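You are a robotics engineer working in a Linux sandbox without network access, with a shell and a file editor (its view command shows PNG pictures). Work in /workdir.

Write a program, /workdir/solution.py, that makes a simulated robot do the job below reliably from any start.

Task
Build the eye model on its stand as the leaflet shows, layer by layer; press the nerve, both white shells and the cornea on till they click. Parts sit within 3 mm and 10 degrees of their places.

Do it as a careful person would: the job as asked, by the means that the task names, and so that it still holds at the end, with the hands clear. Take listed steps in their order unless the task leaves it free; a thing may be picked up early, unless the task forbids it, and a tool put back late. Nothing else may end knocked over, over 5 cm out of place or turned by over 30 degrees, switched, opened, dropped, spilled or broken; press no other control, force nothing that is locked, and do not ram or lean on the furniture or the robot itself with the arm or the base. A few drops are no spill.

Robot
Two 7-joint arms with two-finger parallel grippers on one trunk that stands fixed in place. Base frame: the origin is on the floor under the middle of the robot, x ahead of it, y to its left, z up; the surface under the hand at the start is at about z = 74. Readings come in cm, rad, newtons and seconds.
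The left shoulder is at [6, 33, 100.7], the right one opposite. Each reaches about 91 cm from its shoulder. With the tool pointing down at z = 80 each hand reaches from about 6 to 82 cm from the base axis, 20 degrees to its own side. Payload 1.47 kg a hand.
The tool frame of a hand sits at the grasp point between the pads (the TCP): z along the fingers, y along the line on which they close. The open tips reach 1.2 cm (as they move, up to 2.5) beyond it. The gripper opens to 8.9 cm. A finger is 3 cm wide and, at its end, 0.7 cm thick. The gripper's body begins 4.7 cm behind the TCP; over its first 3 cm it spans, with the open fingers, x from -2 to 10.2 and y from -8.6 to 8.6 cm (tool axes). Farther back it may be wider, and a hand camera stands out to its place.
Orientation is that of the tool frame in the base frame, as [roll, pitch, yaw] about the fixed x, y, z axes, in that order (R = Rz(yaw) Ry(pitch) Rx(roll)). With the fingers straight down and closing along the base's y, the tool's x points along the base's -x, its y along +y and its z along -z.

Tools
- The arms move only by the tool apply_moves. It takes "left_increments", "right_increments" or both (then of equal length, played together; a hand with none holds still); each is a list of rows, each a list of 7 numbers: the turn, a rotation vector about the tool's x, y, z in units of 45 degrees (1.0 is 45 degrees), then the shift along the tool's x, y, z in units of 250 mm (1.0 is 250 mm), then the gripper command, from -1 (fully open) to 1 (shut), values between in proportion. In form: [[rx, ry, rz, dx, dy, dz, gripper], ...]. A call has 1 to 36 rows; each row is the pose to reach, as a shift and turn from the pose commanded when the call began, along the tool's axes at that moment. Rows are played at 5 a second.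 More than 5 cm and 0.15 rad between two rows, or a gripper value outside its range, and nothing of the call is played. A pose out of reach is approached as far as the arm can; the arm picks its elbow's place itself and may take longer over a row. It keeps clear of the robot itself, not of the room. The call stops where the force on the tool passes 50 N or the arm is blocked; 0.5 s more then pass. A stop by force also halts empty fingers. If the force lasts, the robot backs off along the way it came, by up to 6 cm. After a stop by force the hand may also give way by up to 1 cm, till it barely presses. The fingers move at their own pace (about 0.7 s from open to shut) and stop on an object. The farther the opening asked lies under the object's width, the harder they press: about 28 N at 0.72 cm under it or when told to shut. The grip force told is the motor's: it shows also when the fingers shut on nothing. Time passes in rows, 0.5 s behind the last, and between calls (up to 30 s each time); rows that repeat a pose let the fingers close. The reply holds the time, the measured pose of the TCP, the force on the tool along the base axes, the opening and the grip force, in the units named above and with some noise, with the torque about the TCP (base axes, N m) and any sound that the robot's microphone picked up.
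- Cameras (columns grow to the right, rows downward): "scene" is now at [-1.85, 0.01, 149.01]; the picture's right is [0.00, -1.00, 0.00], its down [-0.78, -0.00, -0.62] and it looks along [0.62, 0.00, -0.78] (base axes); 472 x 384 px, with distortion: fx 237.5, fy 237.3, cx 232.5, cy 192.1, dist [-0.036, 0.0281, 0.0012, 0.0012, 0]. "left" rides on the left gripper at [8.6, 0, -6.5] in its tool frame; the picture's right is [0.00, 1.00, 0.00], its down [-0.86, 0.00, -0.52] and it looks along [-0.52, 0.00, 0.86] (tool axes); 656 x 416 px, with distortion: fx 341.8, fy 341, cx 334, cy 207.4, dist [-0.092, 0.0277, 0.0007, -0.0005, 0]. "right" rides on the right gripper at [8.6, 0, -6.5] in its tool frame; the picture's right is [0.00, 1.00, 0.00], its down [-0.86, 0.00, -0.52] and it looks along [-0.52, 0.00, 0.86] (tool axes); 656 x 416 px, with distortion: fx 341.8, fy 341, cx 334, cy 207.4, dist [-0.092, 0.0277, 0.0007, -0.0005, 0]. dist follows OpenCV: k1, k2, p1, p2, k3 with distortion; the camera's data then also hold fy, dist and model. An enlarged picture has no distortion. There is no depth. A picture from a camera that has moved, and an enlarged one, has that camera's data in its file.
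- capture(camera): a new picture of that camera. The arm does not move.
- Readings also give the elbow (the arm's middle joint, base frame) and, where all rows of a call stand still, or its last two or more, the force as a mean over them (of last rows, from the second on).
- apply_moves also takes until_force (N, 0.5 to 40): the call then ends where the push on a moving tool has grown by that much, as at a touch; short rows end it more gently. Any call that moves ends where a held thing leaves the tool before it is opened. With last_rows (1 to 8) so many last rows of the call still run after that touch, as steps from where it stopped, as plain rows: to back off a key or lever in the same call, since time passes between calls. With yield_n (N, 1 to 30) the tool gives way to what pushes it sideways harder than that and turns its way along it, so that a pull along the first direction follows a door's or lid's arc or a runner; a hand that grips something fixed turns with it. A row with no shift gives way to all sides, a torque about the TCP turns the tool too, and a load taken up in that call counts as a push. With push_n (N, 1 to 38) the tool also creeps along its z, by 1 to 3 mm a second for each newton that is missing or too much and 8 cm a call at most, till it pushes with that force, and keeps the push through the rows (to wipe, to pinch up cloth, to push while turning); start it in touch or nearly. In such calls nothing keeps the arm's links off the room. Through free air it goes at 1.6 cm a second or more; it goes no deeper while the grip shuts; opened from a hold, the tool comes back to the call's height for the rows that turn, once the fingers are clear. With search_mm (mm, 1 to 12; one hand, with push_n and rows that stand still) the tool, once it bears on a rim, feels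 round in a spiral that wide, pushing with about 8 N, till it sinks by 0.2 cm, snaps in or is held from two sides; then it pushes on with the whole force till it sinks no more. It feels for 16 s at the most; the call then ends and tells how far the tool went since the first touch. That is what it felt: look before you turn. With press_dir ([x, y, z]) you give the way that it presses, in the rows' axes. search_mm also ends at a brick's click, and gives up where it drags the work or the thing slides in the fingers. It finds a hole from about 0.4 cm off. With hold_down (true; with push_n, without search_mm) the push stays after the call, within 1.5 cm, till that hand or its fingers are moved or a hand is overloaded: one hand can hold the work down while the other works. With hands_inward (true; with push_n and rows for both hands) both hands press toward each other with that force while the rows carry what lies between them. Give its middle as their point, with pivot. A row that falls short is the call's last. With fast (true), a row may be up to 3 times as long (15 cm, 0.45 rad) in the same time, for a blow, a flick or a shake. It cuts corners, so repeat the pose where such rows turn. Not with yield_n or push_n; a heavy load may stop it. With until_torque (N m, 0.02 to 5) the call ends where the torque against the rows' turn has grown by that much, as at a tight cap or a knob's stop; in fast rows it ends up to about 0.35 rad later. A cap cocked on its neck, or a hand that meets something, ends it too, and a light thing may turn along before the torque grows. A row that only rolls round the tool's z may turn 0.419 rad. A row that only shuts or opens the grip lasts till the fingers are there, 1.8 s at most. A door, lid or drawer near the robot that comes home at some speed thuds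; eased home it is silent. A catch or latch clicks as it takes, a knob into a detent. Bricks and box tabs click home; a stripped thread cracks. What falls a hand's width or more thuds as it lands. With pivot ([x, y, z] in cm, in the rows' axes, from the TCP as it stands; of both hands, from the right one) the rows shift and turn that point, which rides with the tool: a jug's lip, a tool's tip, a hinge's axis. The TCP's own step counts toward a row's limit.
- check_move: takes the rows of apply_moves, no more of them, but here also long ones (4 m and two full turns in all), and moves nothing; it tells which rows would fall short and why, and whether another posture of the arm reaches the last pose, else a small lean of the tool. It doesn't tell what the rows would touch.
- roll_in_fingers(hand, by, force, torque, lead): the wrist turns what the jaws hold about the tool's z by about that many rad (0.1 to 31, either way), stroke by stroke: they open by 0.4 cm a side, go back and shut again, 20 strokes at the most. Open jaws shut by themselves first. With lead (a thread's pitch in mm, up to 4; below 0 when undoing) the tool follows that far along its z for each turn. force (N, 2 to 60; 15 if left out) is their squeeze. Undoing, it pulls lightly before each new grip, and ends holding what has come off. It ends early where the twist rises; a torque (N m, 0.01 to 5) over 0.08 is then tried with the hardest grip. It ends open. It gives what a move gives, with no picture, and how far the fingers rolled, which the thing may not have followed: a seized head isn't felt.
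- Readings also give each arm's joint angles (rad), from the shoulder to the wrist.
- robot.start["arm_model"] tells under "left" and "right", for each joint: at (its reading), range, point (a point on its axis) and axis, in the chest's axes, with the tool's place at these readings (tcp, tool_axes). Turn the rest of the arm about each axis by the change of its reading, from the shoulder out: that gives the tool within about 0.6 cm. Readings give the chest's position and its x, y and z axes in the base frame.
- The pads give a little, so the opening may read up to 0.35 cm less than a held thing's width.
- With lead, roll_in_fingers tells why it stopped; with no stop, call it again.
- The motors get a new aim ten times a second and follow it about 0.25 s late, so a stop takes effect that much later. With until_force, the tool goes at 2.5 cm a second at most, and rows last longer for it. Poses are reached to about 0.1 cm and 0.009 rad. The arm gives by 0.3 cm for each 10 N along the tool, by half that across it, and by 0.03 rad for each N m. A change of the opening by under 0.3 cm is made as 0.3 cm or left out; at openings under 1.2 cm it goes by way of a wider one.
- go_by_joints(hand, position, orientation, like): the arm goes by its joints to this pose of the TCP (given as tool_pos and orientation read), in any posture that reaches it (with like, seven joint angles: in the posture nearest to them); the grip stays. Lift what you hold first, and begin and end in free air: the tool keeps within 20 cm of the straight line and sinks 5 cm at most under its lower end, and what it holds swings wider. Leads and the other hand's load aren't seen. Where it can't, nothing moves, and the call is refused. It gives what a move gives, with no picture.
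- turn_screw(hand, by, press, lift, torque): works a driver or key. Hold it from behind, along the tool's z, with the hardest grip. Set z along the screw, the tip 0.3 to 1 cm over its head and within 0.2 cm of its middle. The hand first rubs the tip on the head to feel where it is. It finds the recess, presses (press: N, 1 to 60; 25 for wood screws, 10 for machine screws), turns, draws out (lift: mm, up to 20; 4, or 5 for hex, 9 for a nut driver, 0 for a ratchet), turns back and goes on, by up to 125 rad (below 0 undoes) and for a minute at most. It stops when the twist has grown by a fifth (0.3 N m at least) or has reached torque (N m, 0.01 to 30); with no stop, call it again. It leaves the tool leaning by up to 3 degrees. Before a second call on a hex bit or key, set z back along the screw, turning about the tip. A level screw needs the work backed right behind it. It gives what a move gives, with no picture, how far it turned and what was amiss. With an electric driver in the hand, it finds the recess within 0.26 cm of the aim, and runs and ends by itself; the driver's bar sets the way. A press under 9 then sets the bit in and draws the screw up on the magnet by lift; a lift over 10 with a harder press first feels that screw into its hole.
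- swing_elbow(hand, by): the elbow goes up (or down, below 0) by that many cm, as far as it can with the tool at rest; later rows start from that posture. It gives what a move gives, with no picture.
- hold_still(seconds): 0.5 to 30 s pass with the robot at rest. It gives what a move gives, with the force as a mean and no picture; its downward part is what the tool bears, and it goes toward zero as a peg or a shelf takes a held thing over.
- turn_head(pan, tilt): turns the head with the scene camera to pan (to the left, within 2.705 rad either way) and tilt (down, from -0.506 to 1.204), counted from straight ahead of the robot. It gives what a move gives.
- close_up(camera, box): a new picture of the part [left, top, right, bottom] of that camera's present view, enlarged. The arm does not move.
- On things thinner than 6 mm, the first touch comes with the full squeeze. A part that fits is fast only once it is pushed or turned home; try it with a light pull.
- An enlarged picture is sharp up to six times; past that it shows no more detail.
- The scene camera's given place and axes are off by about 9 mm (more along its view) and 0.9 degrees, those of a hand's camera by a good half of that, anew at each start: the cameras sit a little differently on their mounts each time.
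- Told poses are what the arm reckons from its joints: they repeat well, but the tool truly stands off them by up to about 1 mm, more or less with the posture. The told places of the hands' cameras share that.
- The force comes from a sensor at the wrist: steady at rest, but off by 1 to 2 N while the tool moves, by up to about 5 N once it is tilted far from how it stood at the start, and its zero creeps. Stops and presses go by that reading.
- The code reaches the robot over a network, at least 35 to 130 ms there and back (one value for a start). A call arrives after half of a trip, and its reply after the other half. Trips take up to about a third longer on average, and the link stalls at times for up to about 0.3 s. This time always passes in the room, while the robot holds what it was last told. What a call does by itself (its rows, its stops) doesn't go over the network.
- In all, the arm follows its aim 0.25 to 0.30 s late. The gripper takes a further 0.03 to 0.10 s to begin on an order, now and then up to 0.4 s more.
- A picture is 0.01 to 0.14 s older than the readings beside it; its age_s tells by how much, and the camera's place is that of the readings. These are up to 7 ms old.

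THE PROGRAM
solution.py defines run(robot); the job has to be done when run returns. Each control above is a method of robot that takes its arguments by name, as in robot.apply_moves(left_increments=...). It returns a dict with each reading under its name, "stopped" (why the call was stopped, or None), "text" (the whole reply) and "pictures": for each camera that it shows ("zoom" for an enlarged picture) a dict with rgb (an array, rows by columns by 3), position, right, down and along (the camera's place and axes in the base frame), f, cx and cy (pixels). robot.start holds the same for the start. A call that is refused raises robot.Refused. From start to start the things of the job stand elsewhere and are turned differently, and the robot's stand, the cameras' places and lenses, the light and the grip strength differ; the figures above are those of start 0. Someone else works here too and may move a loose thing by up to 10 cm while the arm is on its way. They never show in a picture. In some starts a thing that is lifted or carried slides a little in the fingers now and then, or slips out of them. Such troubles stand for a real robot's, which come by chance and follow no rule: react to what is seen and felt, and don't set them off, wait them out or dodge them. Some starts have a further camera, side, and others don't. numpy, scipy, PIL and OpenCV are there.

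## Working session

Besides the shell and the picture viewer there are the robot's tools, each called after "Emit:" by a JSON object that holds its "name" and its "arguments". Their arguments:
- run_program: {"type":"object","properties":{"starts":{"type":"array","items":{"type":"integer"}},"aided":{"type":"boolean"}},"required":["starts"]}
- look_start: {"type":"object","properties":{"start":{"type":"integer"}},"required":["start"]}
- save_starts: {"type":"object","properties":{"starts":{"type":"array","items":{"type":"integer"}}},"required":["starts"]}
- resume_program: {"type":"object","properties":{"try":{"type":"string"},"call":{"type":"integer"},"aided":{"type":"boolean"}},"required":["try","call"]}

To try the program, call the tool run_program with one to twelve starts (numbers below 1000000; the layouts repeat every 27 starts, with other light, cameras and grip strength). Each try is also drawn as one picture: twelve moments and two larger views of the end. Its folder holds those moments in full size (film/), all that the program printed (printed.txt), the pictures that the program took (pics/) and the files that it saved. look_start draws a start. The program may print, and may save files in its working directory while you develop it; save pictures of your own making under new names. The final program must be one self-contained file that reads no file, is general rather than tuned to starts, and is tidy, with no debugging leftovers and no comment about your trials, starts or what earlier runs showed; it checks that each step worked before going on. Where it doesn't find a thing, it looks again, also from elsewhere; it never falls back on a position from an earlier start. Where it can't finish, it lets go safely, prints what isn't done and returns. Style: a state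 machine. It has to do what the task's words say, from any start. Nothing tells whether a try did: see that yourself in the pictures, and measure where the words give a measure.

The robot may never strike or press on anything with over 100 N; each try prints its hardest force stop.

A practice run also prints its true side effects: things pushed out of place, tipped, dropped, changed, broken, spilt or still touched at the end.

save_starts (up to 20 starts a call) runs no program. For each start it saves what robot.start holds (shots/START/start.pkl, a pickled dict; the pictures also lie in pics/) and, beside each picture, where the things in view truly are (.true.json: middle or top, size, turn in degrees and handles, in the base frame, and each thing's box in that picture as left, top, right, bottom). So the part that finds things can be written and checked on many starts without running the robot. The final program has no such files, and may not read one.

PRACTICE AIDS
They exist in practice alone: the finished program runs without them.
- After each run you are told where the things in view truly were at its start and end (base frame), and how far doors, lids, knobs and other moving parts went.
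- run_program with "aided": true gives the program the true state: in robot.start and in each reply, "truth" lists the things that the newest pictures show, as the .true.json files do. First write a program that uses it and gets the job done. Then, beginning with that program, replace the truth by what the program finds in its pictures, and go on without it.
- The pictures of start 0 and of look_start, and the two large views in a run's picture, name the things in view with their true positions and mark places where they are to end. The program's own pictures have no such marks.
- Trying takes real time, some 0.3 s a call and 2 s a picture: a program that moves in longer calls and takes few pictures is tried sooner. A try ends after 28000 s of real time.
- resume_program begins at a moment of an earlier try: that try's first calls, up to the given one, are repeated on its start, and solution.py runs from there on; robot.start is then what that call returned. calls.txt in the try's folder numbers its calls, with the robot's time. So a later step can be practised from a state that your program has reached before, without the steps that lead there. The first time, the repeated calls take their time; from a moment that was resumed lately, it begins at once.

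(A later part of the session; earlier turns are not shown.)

View /workdir/v/a.png

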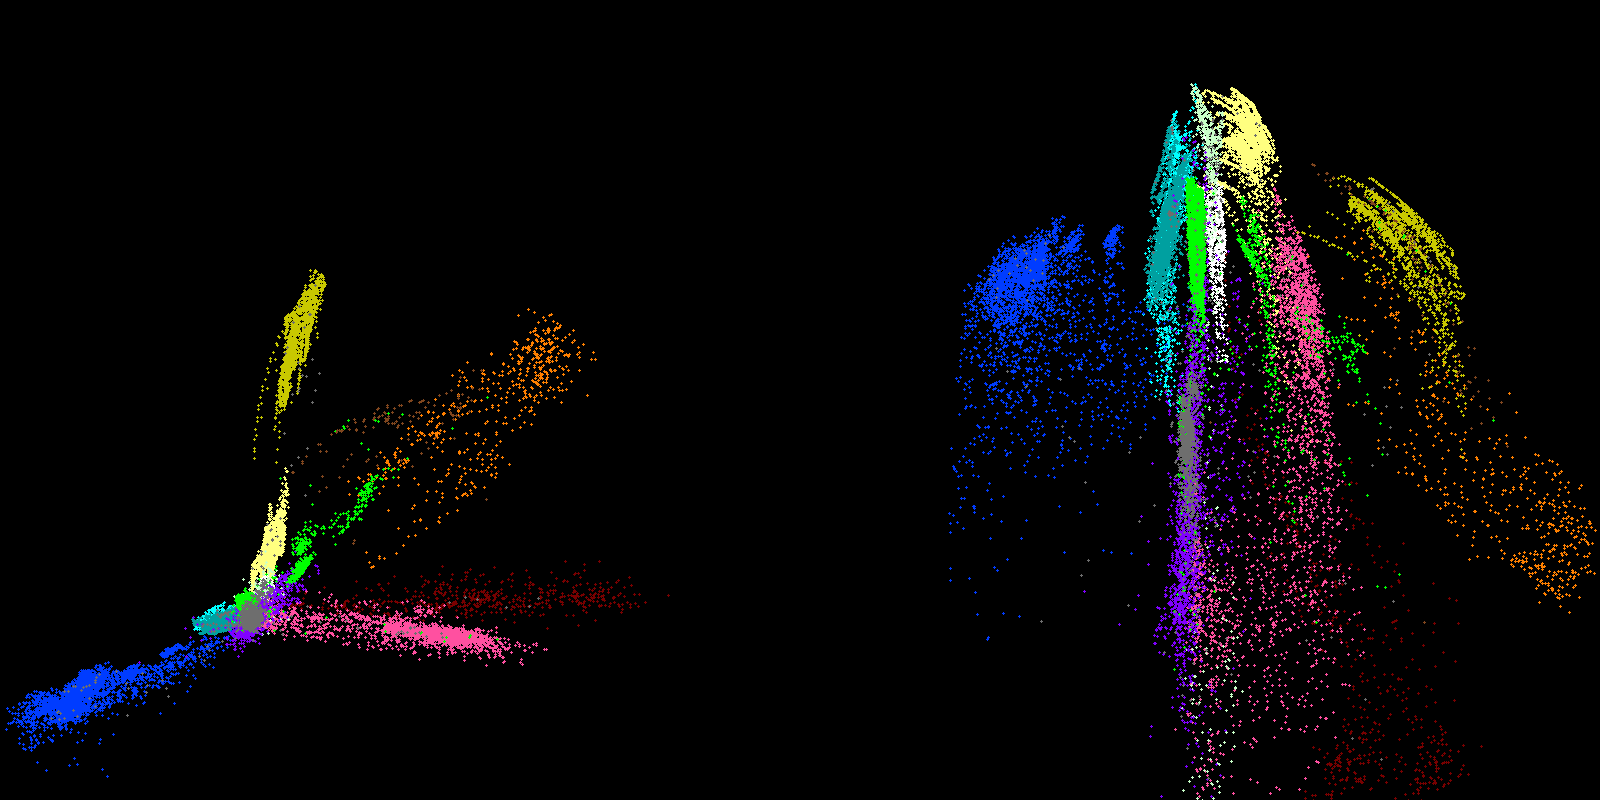

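```bash
cd /workdir; ls; cat src/10_geometry.py src/20_shapes.py
```

```text
M6.pkl
M8.pkl
ba.py
ba2.py
col.py
dev0.py
exp
fing.py
fing2.py
mont.py
pics
runs
shots
showlog.py
solution.py
src
start0
tr.py
v
import cv2
import numpy as np
from scipy.spatial.transform import Rotation

# ---------------------------------------------------------------- geometry (cm, base frame)

X, Y, UP = np.eye(3)
HANDS = ("left", "right")


def vec(*values):
    return np.array(values, float)


def norm(v):
    return float(np.linalg.norm(v))


def unit(v):
    return v / np.maximum(np.linalg.norm(v, axis=-1, keepdims=True), 1e-12)


def rotation(rotvec):
    return cv2.Rodrigues(np.asarray(rotvec, float))[0]


def rotvec(matrix):
    return Rotation.from_matrix(matrix).as_rotvec()


def turn(axis, degrees):
    return rotation(unit(axis) * np.radians(degrees))


def angle(a, b):
    return float(np.degrees(np.arccos(np.clip(unit(a) @ unit(b), -1, 1))))


def square_to(v, axis):
    """The unit vector along what is left of v across the axis."""
    rest = v - axis * (v @ axis)
    if norm(rest) < 1e-6:
        rest = np.cross(axis, X if abs(axis[0]) < 0.9 else Y)
    return unit(rest)


def swing(a, b):
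    """The least rotation that takes direction a to direction b."""
    return turn(np.cross(a, square_to(b, a)), angle(a, b))


def frame_on(axis, towards=X):
    """Axes (as columns) with z along the axis and x on the given side."""
    x = square_to(towards, axis)
    return np.column_stack([x, np.cross(axis, x), axis])


def level(v):
    return vec(v[0], v[1], 0)


# ---------------------------------------------------------------- shapes of the kit

ARC, SOFT = "arc", "soft"


class Shape:
    """A body of revolution. Its section is a run of (radius, height) corners, along the bottom
    outward, then up and back in. ARC joins two corners by a sphere about the axis; a corner
    after SOFT shows no edge."""

    CELL = 0.02

    def __init__(self, *section):
        self.rims, self.cones, self.spheres, outline = [], [], [], []
        arc = soft = False
        for item in section:
            if item in (ARC, SOFT):
                arc, soft = arc or item == ARC, soft or item == SOFT
                continue
            r, z = item
            if outline:
                r0, z0 = outline[-1]
                if arc:
                    middle = (r * r + z * z - r0 * r0 - z0 * z0) / (2 * (z - z0))
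                    radius = np.hypot(r, z - middle)
                    if z > z0:
                        self.spheres.append((radius, middle, z0, z))
                    steps = np.linspace(np.arctan2(z0 - middle, r0), np.arctan2(z - middle, r), 16)
                    outline += [(radius * np.cos(a), middle + radius * np.sin(a)) for a in steps[1:-1]]
                elif z > z0:
                    self.cones.append((r0, z0, r, z))
            if r > 0 and not soft:
                self.rims.append((r, z))
            outline.append((r, z))
            arc = soft = False
        self.outline = np.array(outline)
        self.radius, self.height = self.outline.max(0)
        self.outline -= (0, self.height / 2)
        self.reach = float(np.hypot(*self.outline.T).max())
        self.depth = self._depth_map()

    def _depth_map(self):
        """Signed distance from the surface (negative inside), over radius and height."""
        size = int((self.reach + 0.5) / self.CELL)
        mask = np.zeros((2 * size + 1, 2 * size + 1), np.uint8)
        for side in (1, -1):
            polygon = self.outline * (side, 1) / self.CELL + size
            cv2.fillPoly(mask, [np.round(polygon * 16).astype(np.int32)], 1, shift=4)
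        outside = cv2.distanceTransform(1 - mask, cv2.DIST_L2, 5)
        return (outside - cv2.distanceTransform(mask, cv2.DIST_L2, 5))[:, size:] * self.CELL

    def distance(self, r, z):
        """Signed distance of points given by radius and by height over the middle."""
        size = self.depth.shape[1] - 1
        edge = size * self.CELL
        r_in, z_in = np.minimum(r, edge), np.clip(z, -edge, edge)
        near = self.depth[(z_in / self.CELL + size + 0.5).astype(int), (r_in / self.CELL + 0.5).astype(int)]
        return np.where((r > edge) | (np.abs(z) > edge), np.maximum(near, np.hypot(r, z) - self.reach), near)

    def edges(self, eye, spacing):
        """Points and tangents of the rims and outlines, in own axes, for an eye at (x, 0, z)."""
        points, tangents, low = [], [], vec(0, 0, self.height / 2)
        eye = eye + low

        def circle(centre, radius, u, v):
            a = np.linspace(0, 2 * np.pi, max(8, int(2 * np.pi * radius / spacing)), endpoint=False)[:, None]
            return centre + radius * (np.cos(a) * u + np.sin(a) * v), np.cos(a) * v - np.sin(a) * u

        for r, z in self.rims:
            p, t = circle(UP * z, r, X, Y)
            points.append(p)
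            tangents.append(t)
        for radius, middle, z0, z1 in self.spheres:
            sight = eye - UP * middle
            sine = min(radius / norm(sight), 0.99)
            p, t = circle(UP * middle + unit(sight) * radius * sine, radius * np.sqrt(1 - sine ** 2),
                          Y, np.cross(unit(sight), Y))
            keep = (p[:, 2] > z0) & (p[:, 2] < z1)
            points.append(p[keep])
            tangents.append(t[keep])
        for r0, z0, r1, z1 in self.cones:
            cosine = (r0 + (r1 - r0) * (eye[2] - z0) / (z1 - z0)) / max(eye[0], 1e-6)
            count = int(np.hypot(r1 - r0, z1 - z0) / spacing)
            if abs(cosine) < 1 and count:
                for side in (-1, 1):
                    out = vec(cosine, side * np.sqrt(1 - cosine ** 2), 0)
                    a, b = out * r0 + UP * z0, out * r1 + UP * z1
                    points.append(a + (b - a) * (np.arange(count)[:, None] + 0.5) / count)
                    tangents.append(np.tile(unit(b - a), (count, 1)))
        return np.vstack(points) - low, np.vstack(tangents)


SHAPES = {
    "stand": Shape((0, 0), (5.6, 0), (5.6, 0.97), SOFT, (5.3, 1.2), SOFT, (1.31, 1.2), (1.31, 2.4), (0.64, 2.4),
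                   SOFT, (0.53, 2.27), SOFT, (0.53, 1.2), (0, 1.2)),
    "nerve": Shape((0, 0), (0.41, 0), SOFT, (0.5, 0.09), (0.5, 1.1), (0.79, 1.1), (0.79, 4.02), SOFT, (0.4, 4.03),
                   SOFT, (0.4, 4.53), (0.33, 4.61), (0, 4.61)),
    "back shell": Shape((0, 0), (0.95, 0), (0.95, 0.61), ARC, (2.95, 3.4), (2.655, 3.4), ARC, SOFT, (1.1, 1.05),
                        (0, 1.05)),
    "choroid": Shape((0, 0), (1.11, 0), ARC, SOFT, (2.595, 2.35), (2.595, 2.7), (2.37, 2.7), SOFT, (2.37, 2.35),
                     ARC, SOFT, (1.1, 0.3), (0, 0.3)),
    "retina": Shape((0, 0), (1.03, 0), ARC, SOFT, (2.295, 2.05), (2.295, 2.7), (2.06, 2.7), SOFT, (2.06, 2.05),
                    ARC, SOFT, (1.0, 0.3), (0, 0.3)),
    "vitreous": Shape((0, 0), (0.9, 0), ARC, (1.7, 2.75), SOFT, (1.1, 2.75), ARC, (0, 2.5)),
    "lens": Shape((0, 0), ARC, (1.055, 0.26), (1.055, 0.66), ARC, (0, 0.93)),
    "ring": Shape((1.1, 0), (1.73, 0), (1.73, 0.9), (1.49, 0.9), (1.46, 0.65), (1.1, 0.65)),
    "iris": Shape((0.51, 0), (1.378, 0), (1.378, 0.4), (0.51, 0.4)),
    "front shell": Shape((2.655, 0), (2.955, 0), ARC, (1.345, 2.63), (1.35, 2.3), ARC, SOFT, (2.655, 0)),
    "cornea": Shape((0, 0), (1.28, 0), SOFT, (1.31, 0.3), (1.457, 0.3), (1.457, 0.7), ARC, (0, 1.36)),
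}


class Body:
    """A shape somewhere: the middle of its height and the direction of its top."""

    def __init__(self, name, centre, axis=UP):
        self.name, self.shape = name, SHAPES[name]
        self.centre, self.axis = np.array(centre, float), unit(np.array(axis, float))

    def moved(self, rotate, shift):
        return Body(self.name, rotate @ self.centre + shift, rotate @ self.axis)

    def at_height(self, z):
        """The point of the axis that lies z over the body's bottom."""
        return self.centre + self.axis * (z - self.shape.height / 2)

    def tilt(self):
        return angle(self.axis, UP)

    def lowest(self):
        r, z = self.shape.outline.T
        return self.centre[2] + float(np.min(z * self.axis[2] - r * np.hypot(*self.axis[:2])))

    def distance(self, points):
        offset = points - self.centre
        z = offset @ self.axis
        return self.shape.distance(np.sqrt(np.maximum((offset ** 2).sum(-1) - z * z, 0)), z)

    def hides(self, points, eye, margin=0.0):
        """Which of the points the body covers for that eye."""
        rays = unit(eye - points)
        nearest = ((self.centre - points) * rays).sum(1, keepdims=True)
        steps = nearest + np.arange(-self.shape.reach, self.shape.reach, 0.1)
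        gap = self.distance(points[:, None] + steps[..., None] * rays[:, None])
        return ((gap < margin - 0.03) & (steps > 0.05)).any(1)

    def edges(self, eye, spacing):
        """Points and tangents of the edges that the eye sees."""
        axes = frame_on(self.axis, eye - self.centre)
        points, tangents = self.shape.edges((eye - self.centre) @ axes, spacing)
        points, tangents = self.centre + points @ axes.T, tangents @ axes.T
        seen = ~self.hides(points, eye)
        return points[seen], tangents[seen]
```

```bash
cd /workdir; cat dev0.py; cat exp/base0.py; cat fing2.py; cat tr.py; cat showlog.py
```

```text
exec(open('/workdir/src/10_geometry.py').read()); exec(open('/workdir/src/20_shapes.py').read())
import pickle
from showlog import tile
np.set_printoptions(suppress=True,linewidth=200,precision=3)
NAMES={'model stand':'stand','choroid cup':'choroid','retina cup':'retina','vitreous body':'vitreous','model lens':'lens','ciliary ring':'ring','iris disc':'iris','optic nerve':'nerve','back sclera shell':'back shell','front sclera shell':'front shell','cornea':'cornea'}
class V:
    def __init__(s,d,m=np.zeros(6)):
        s.d=d; s.rgb=d['rgb']; R=np.column_stack([d['right'],d['down'],d['along']]); u,_,vt=np.linalg.svd(R); s.R0=u@vt
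        s.f=vec(d['f'],d.get('fy',d['f'])); s.c=vec(d['cx'],d['cy']); s.dist=d.get('dist'); s.set(m); s.off=np.zeros(3)
        s.img=cv2.GaussianBlur(s.rgb.astype(np.float32)/80,(0,0),.8)
    def set(s,m,off=0): s.R=s.R0@rotation(m[3:]); s.eye=s.d['position']+s.R0@m[:3]+off
    def project(s,P):
        q=(P-s.eye)@s.R; x=q[...,:2]/q[...,2:]
        if s.dist is not None:
            k1,k2,p1,p2,_=s.dist; r2=(x*x).sum(-1,keepdims=True); xy=x[...,:1]*x[...,1:]
            x=x*(1+k1*r2+k2*r2*r2)+np.concatenate([2*p1*xy+p2*(r2+2*x[...,:1]**2),p1*(r2+2*x[...,1:]**2)+2*p2*xy],-1)
        return x*s.f+s.c
    def match(s,P,T,reach):
        N=unit(np.cross(T,P-s.eye)); t=np.linspace(-reach,reach,33)
        uv=s.project(P[:,None]+t[:,None]*N[:,None]).astype(np.float32)
        h,w=s.rgb.shape[:2]; ok=((uv>1)&(uv<(w-2,h-2))).all((1,2))
        pr=cv2.remap(s.img,uv[...,0],uv[...,1],cv2.INTER_LINEAR)
        g=np.linalg.norm(pr[:,2:]-pr[:,:-2],axis=2); tt=t[1:-1]
        pk=(g[:,1:-1]>=g[:,2:])&(g[:,1:-1]>g[:,:-2]); sc=np.where(pk,g[:,1:-1]*np.exp(-2*(tt[1:-1]/reach)**2),0)
        i=sc.argmax(1)+1; k=np.arange(len(P)); a,b,c=g[k,i-1],g[k,i],g[k,i+1]
        off=tt[i]+(t[1]-t[0])*np.clip(.5*(a-c)/np.minimum(a-2*b+c,-1e-9),-1,1)
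        px=np.linalg.norm(uv[:,2]-uv[:,0],axis=1); st=b/px
        return N,off,np.where(ok&(sc.max(1)>0),st/(st+.05),0)
def tbody(t,flip=False):
    y,tl=np.radians(t['yaw']),np.radians(t['tilt'])
    return Body(NAMES[t['name']],t['centre'],UP if t['tilt']==0 else vec(np.cos(y)*np.sin(tl),np.sin(y)*np.sin(tl),np.cos(tl)))
def draw(v,bodies,k=1):
    im=cv2.resize(v.rgb,None,fx=k,fy=k,interpolation=cv2.INTER_CUBIC)
    for b in bodies:
        P,T=b.edges(v.eye,.12)
        for u in (v.project(P)+.5)*k-.5: cv2.circle(im,(int(u[0]*16),int(u[1]*16)),14,(0,255,0),-1,cv2.LINE_AA,4)
    return im
import time, pickle
import numpy as np, cv2
from scipy.spatial.transform import Rotation as Ro
A=np.array
def unit(v):
    v=A(v,float); return v/np.linalg.norm(v)
DOWN=np.diag([-1.,1,-1])
def rot(axis,deg): return Ro.from_rotvec(unit(axis)*np.radians(deg)).as_matrix()
def toolR(yaw,tilt=0,roll=0):
    return rot([0,0,1],yaw)@DOWN@rot([0,1,0],-tilt)@rot([1,0,0],roll)
CAMP=A([8.6,0,-6.5]); CAMA=unit([-.517,0,.856])
class B:
    def __init__(s,robot):
        s.r=robot; s.last=robot.start; s.g={'left':-1,'right':-1}; s.log=[]
        s.cmd={h:s.pose(h) for h in ('left','right')}
    def pose(s,h): return A(s.last[h+'_tool_pos']),Ro.from_euler('xyz',s.last[h+'_orientation']).as_matrix()
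    def rows(s,h,p,R,g,n):
        p0,R0=s.cmd[h]; d=R0.T@(A(p)-p0); w=Ro.from_matrix(R0.T@R).as_rotvec()
        return [[*(w*k/n/(np.pi/4)),*(d*k/n/25),g] for k in range(1,n+1)]
    def move(s,h,p=None,R=None,g=None,step=3,hold=1,**kw):
        p0,R0=s.cmd[h]
        p=p0 if p is None else A(p,float); R=R0 if R is None else R
        if g is not None: s.g[h]=g
        n=int(max(1,np.ceil(np.linalg.norm(p-p0)/step),np.ceil(Ro.from_matrix(R0.T@R).magnitude()/.14)))
        rows=s.rows(h,p,R,s.g[h],n); rows+= [rows[-1]]*hold
        t=time.time()
        s.last=s.r.apply_moves(**{h+'_increments':[[float(x) for x in r] for r in rows]},**kw)
        s.cmd[h]=(p,R) if not s.last['stopped'] else s.pose(h)
        q,Q=s.pose(h)
        print(h,'dt %.1f'%(time.time()-t),'t',s.last['time'],'err',np.round(q-p,2),np.round(np.degrees(Ro.from_matrix(Q@R.T).as_rotvec()),2),'open',s.last[h+'_opening'],'F',s.last[h+'_ft_force'],s.last['stopped'],list(s.last.get('pictures',{})))
        return s.last
    def aim(s,h,target,dist,R,**kw):
        return s.move(h,A(target)-R@(CAMP+CAMA*dist),R,**kw)
    def keep(s,tag,h,r,key):
        d=dict(r['pictures'][key]); d['tag']=tag; d['hand']=h
        d['read']={k:v for k,v in s.last.items() if k not in('pictures','text','arm_model')}
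        d['truth']=r.get('truth')
        s.log.append(d); return d
    def cap(s,h,tag=''):
        t=time.time(); r=s.r.capture(camera=h); print('cap %.1f'%(time.time()-t)); return s.keep(tag,h,r,h)
    def zoom(s,h,box,tag=''):
        r=s.r.close_up(camera=h,box=[float(x) for x in box]); return s.keep(tag,h,r,'zoom')
    def save(s): pickle.dump(s.log,open('log.pkl','wb'))
    def both(s,T,step=4.5,hold=1):
        n=1
        for h,(p,R) in T.items():
            p0,R0=s.cmd[h]
            n=int(max(n,np.ceil(np.linalg.norm(p-p0)/step),np.ceil(Ro.from_matrix(R0.T@R).magnitude()/.145)))
        kw={}
        for h,(p,R) in T.items():
            rows=s.rows(h,p,R,s.g[h],n); rows+=[rows[-1]]*hold
            kw[h+'_increments']=[[float(x) for x in r] for r in rows]
        t=time.time(); s.last=s.r.apply_moves(**kw)
        for h,(p,R) in T.items():
            q,Q=s.pose(h); s.cmd[h]=(p,R) if np.linalg.norm(q-p)<.3 else (q,Q)
            print(h,'dt %.1f'%(time.time()-t),'t',s.last['time'],'err',np.round(q-p,2),np.round(np.degrees(Ro.from_matrix(Q@R.T).as_rotvec()),2),s.last['stopped'],s.last[h+'_joint angles'])
    def zoomat(s,h,c,rad,tag):
        p,R=s.pose(h); cp=p+R@CAMP
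        al=R@CAMA; ri=R@A([0,1.,0]); dn=np.cross(al,ri); d=A(c)-cp; z=d@al
        x,y=d@ri/z,d@dn/z; k=1-.092*(x*x+y*y)+.0277*(x*x+y*y)**2
        u,v=334+341.8*x*k,207.4+341*y*k; r=341*rad/z
        box=[max(0,u-r),max(0,v-r),min(656,u+r),min(416,v+r)]
        try: return s.zoom(h,box,tag)
        except s.r.Refused as e: print('refused',e)
def lookpose(target,dist,R): return A(target)-R@(CAMP+CAMA*dist),R
from dev0 import *
CAM=vec(8.6,0,-6.5); a=np.arctan2(.5163,.8564); CR=np.array([[0,-np.cos(a),-np.sin(a)],[1,0,0],[0,-np.sin(a),np.cos(a)]])
# line: point, direction axis, range, free axes
LINES=[[vec(-1.5,4.46,0),2,(-2.4,.8)],[vec(0,4.46,1.12),0,(-1.2,1.1)],[vec(1.6,5.1,0),2,(-.2,.9)],[vec(1.6,0,1.12),1,(4.75,5.0)],[vec(.8,5.6,0),2,(-2.6,-1.0)]]
inst=[]
for s in (8,6):
    L=pickle.load(open(f'runs/004_start{s}/log.pkl','rb')); M=pickle.load(open(f'M{s}.pkl','rb'))
    for h in M:
        def mk(d,rgb=None):
            d=dict(d); d.update(position=CAM,right=CR[:,0],down=CR[:,1],along=CR[:,2]); 
            if rgb is not None: d['rgb']=rgb
            return V(d,M[h])
        full=[d for d in L if d['hand']==h and 'cal' in d['tag']]
        inst.append(dict(M=M[h],zoom=[mk(d) for d in L if d['hand']==h and 'finger' in d['tag']],full=[mk(d) for d in full],mx=[mk(full[0],np.max([d['rgb'] for d in full],0))]))
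def pts(l):
    p,ax,(a,b)=l; t=np.arange(a,b,.05); P=np.tile(p,(len(t),1)); P[:,ax]=t; T=np.zeros_like(P); T[:,ax]=1
    return np.vstack([P,P*(1,-1,1)]),np.vstack([T,T]),np.r_[np.ones(len(t)),-np.ones(len(t))]
if __name__=='__main__':
  for reach in (.3,.2,.15,.1,.08,.08):
    for l in LINES:
        P,T,sg=pts(l); JJ=[];O=[];W=[];per=[]
        for I in inst:
            for v in I['zoom']:
                N,off,w=v.match(P,T,reach); JJ.append(N*np.column_stack([sg*0+1,sg,sg*0+1])); O.append(off); W.append(w); per.append(np.median(off[w>.5]) if (w>.5).any() else np.nan)
        J=np.vstack(JJ);O=np.concatenate(O);W=np.concatenate(W); W=W/(1+(O/(reach/3))**2)
        l[0]+=np.linalg.solve(J.T@(J*W[:,None])+np.eye(3)*3,J.T@(W*O))
        if reach==.08: print(l[0],np.array(per))
  ims=[]
  for I in inst:
    for kind in ('zoom','full','mx'):
        m=I['M'].copy()
        for reach in (.15,.1,.1,.08,.08,.08):
            H=np.diag(1/vec(.5,.5,.5,.01,.01,.01)**2); g=-H@m
            for v in I[kind]:
                v.set(m)
                for l in LINES:
                    P,T,sg=pts(l); N,off,w=v.match(P,T,reach*(1 if kind=='zoom' else 1.5)); w=w**2/(1+(off/.015)**2)/.015**2
                    J=np.hstack([-N@v.R0,-np.cross(P-v.eye,N)@v.R0]); H+=J.T@(J*w[:,None]); g+=J.T@(w*off)
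            m+=np.linalg.solve(H,g)
        d=m-I['M']; print(kind,d[:3],np.degrees(d[3:]),'sd',np.degrees(np.sqrt(np.diag(np.linalg.inv(H))[3:])))
    v=I['mx'][0]; im=cv2.resize(v.rgb,None,fx=2,fy=2,interpolation=cv2.INTER_CUBIC)
    for l in LINES:
        for u in v.project(pts(l)[0])*2+.5: im[int(u[1])%832,int(u[0])]=(255,0,0)
    ims.append(im[440:,150:1150])
  tile(ims,2,1000,392,'v/a.png')
import json,glob,pickle
from collections import defaultdict
def truth(s):
    T={}
    for f in sorted(glob.glob(f'shots/{s}/pics/*.true.json')):
        for t in json.load(open(f))['things']: T[t['name']]=t
    return T
if __name__=='__main__':
    D=defaultdict(list)
    for s in range(14):
        for n,t in truth(s).items(): D[n].append((s,t))
    for n,l in D.items():
        print(n)
        for s,t in l: print('  ',s,t.get('centre'),t.get('size'),t.get('yaw'),t.get('tilt'),t.get('foot_top_z'))
    for s in range(14):
        st=pickle.load(open(f'shots/{s}/start.pkl','rb'))
        print(s,st['left_tool_pos'],st['left_orientation'],st['right_tool_pos'],st['right_orientation'],st['chest position'],st['head pan, tilt'],{k:(v['rgb'].shape,v['f']) for k,v in st['pictures'].items()})
import pickle,sys,cv2,numpy as np
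def tile(ims,cols,w,h,out,labels=None):
    rows=(len(ims)+cols-1)//cols; M=np.zeros((rows*h,cols*w,3),np.uint8)
    for k,im in enumerate(ims):
        s=min(w/im.shape[1],h/im.shape[0]); i=cv2.resize(im,None,fx=s,fy=s,interpolation=cv2.INTER_AREA if s<1 else cv2.INTER_CUBIC)[:h,:w].copy()
        if labels: cv2.putText(i,str(labels[k]),(4,14),0,.45,(255,255,0),1,cv2.LINE_AA)
        M[(k//cols)*h:(k//cols)*h+i.shape[0],(k%cols)*w:(k%cols)*w+i.shape[1]]=i
    cv2.imwrite(out,M[...,::-1])
if __name__=='__main__':
    L=pickle.load(open(sys.argv[1],'rb')); sel=[d for d in L if sys.argv[2] in d['tag']]
    tile([d['rgb'] for d in sel],int(sys.argv[3]),656,416,'v/a.png',[d['tag'] for d in sel])
```

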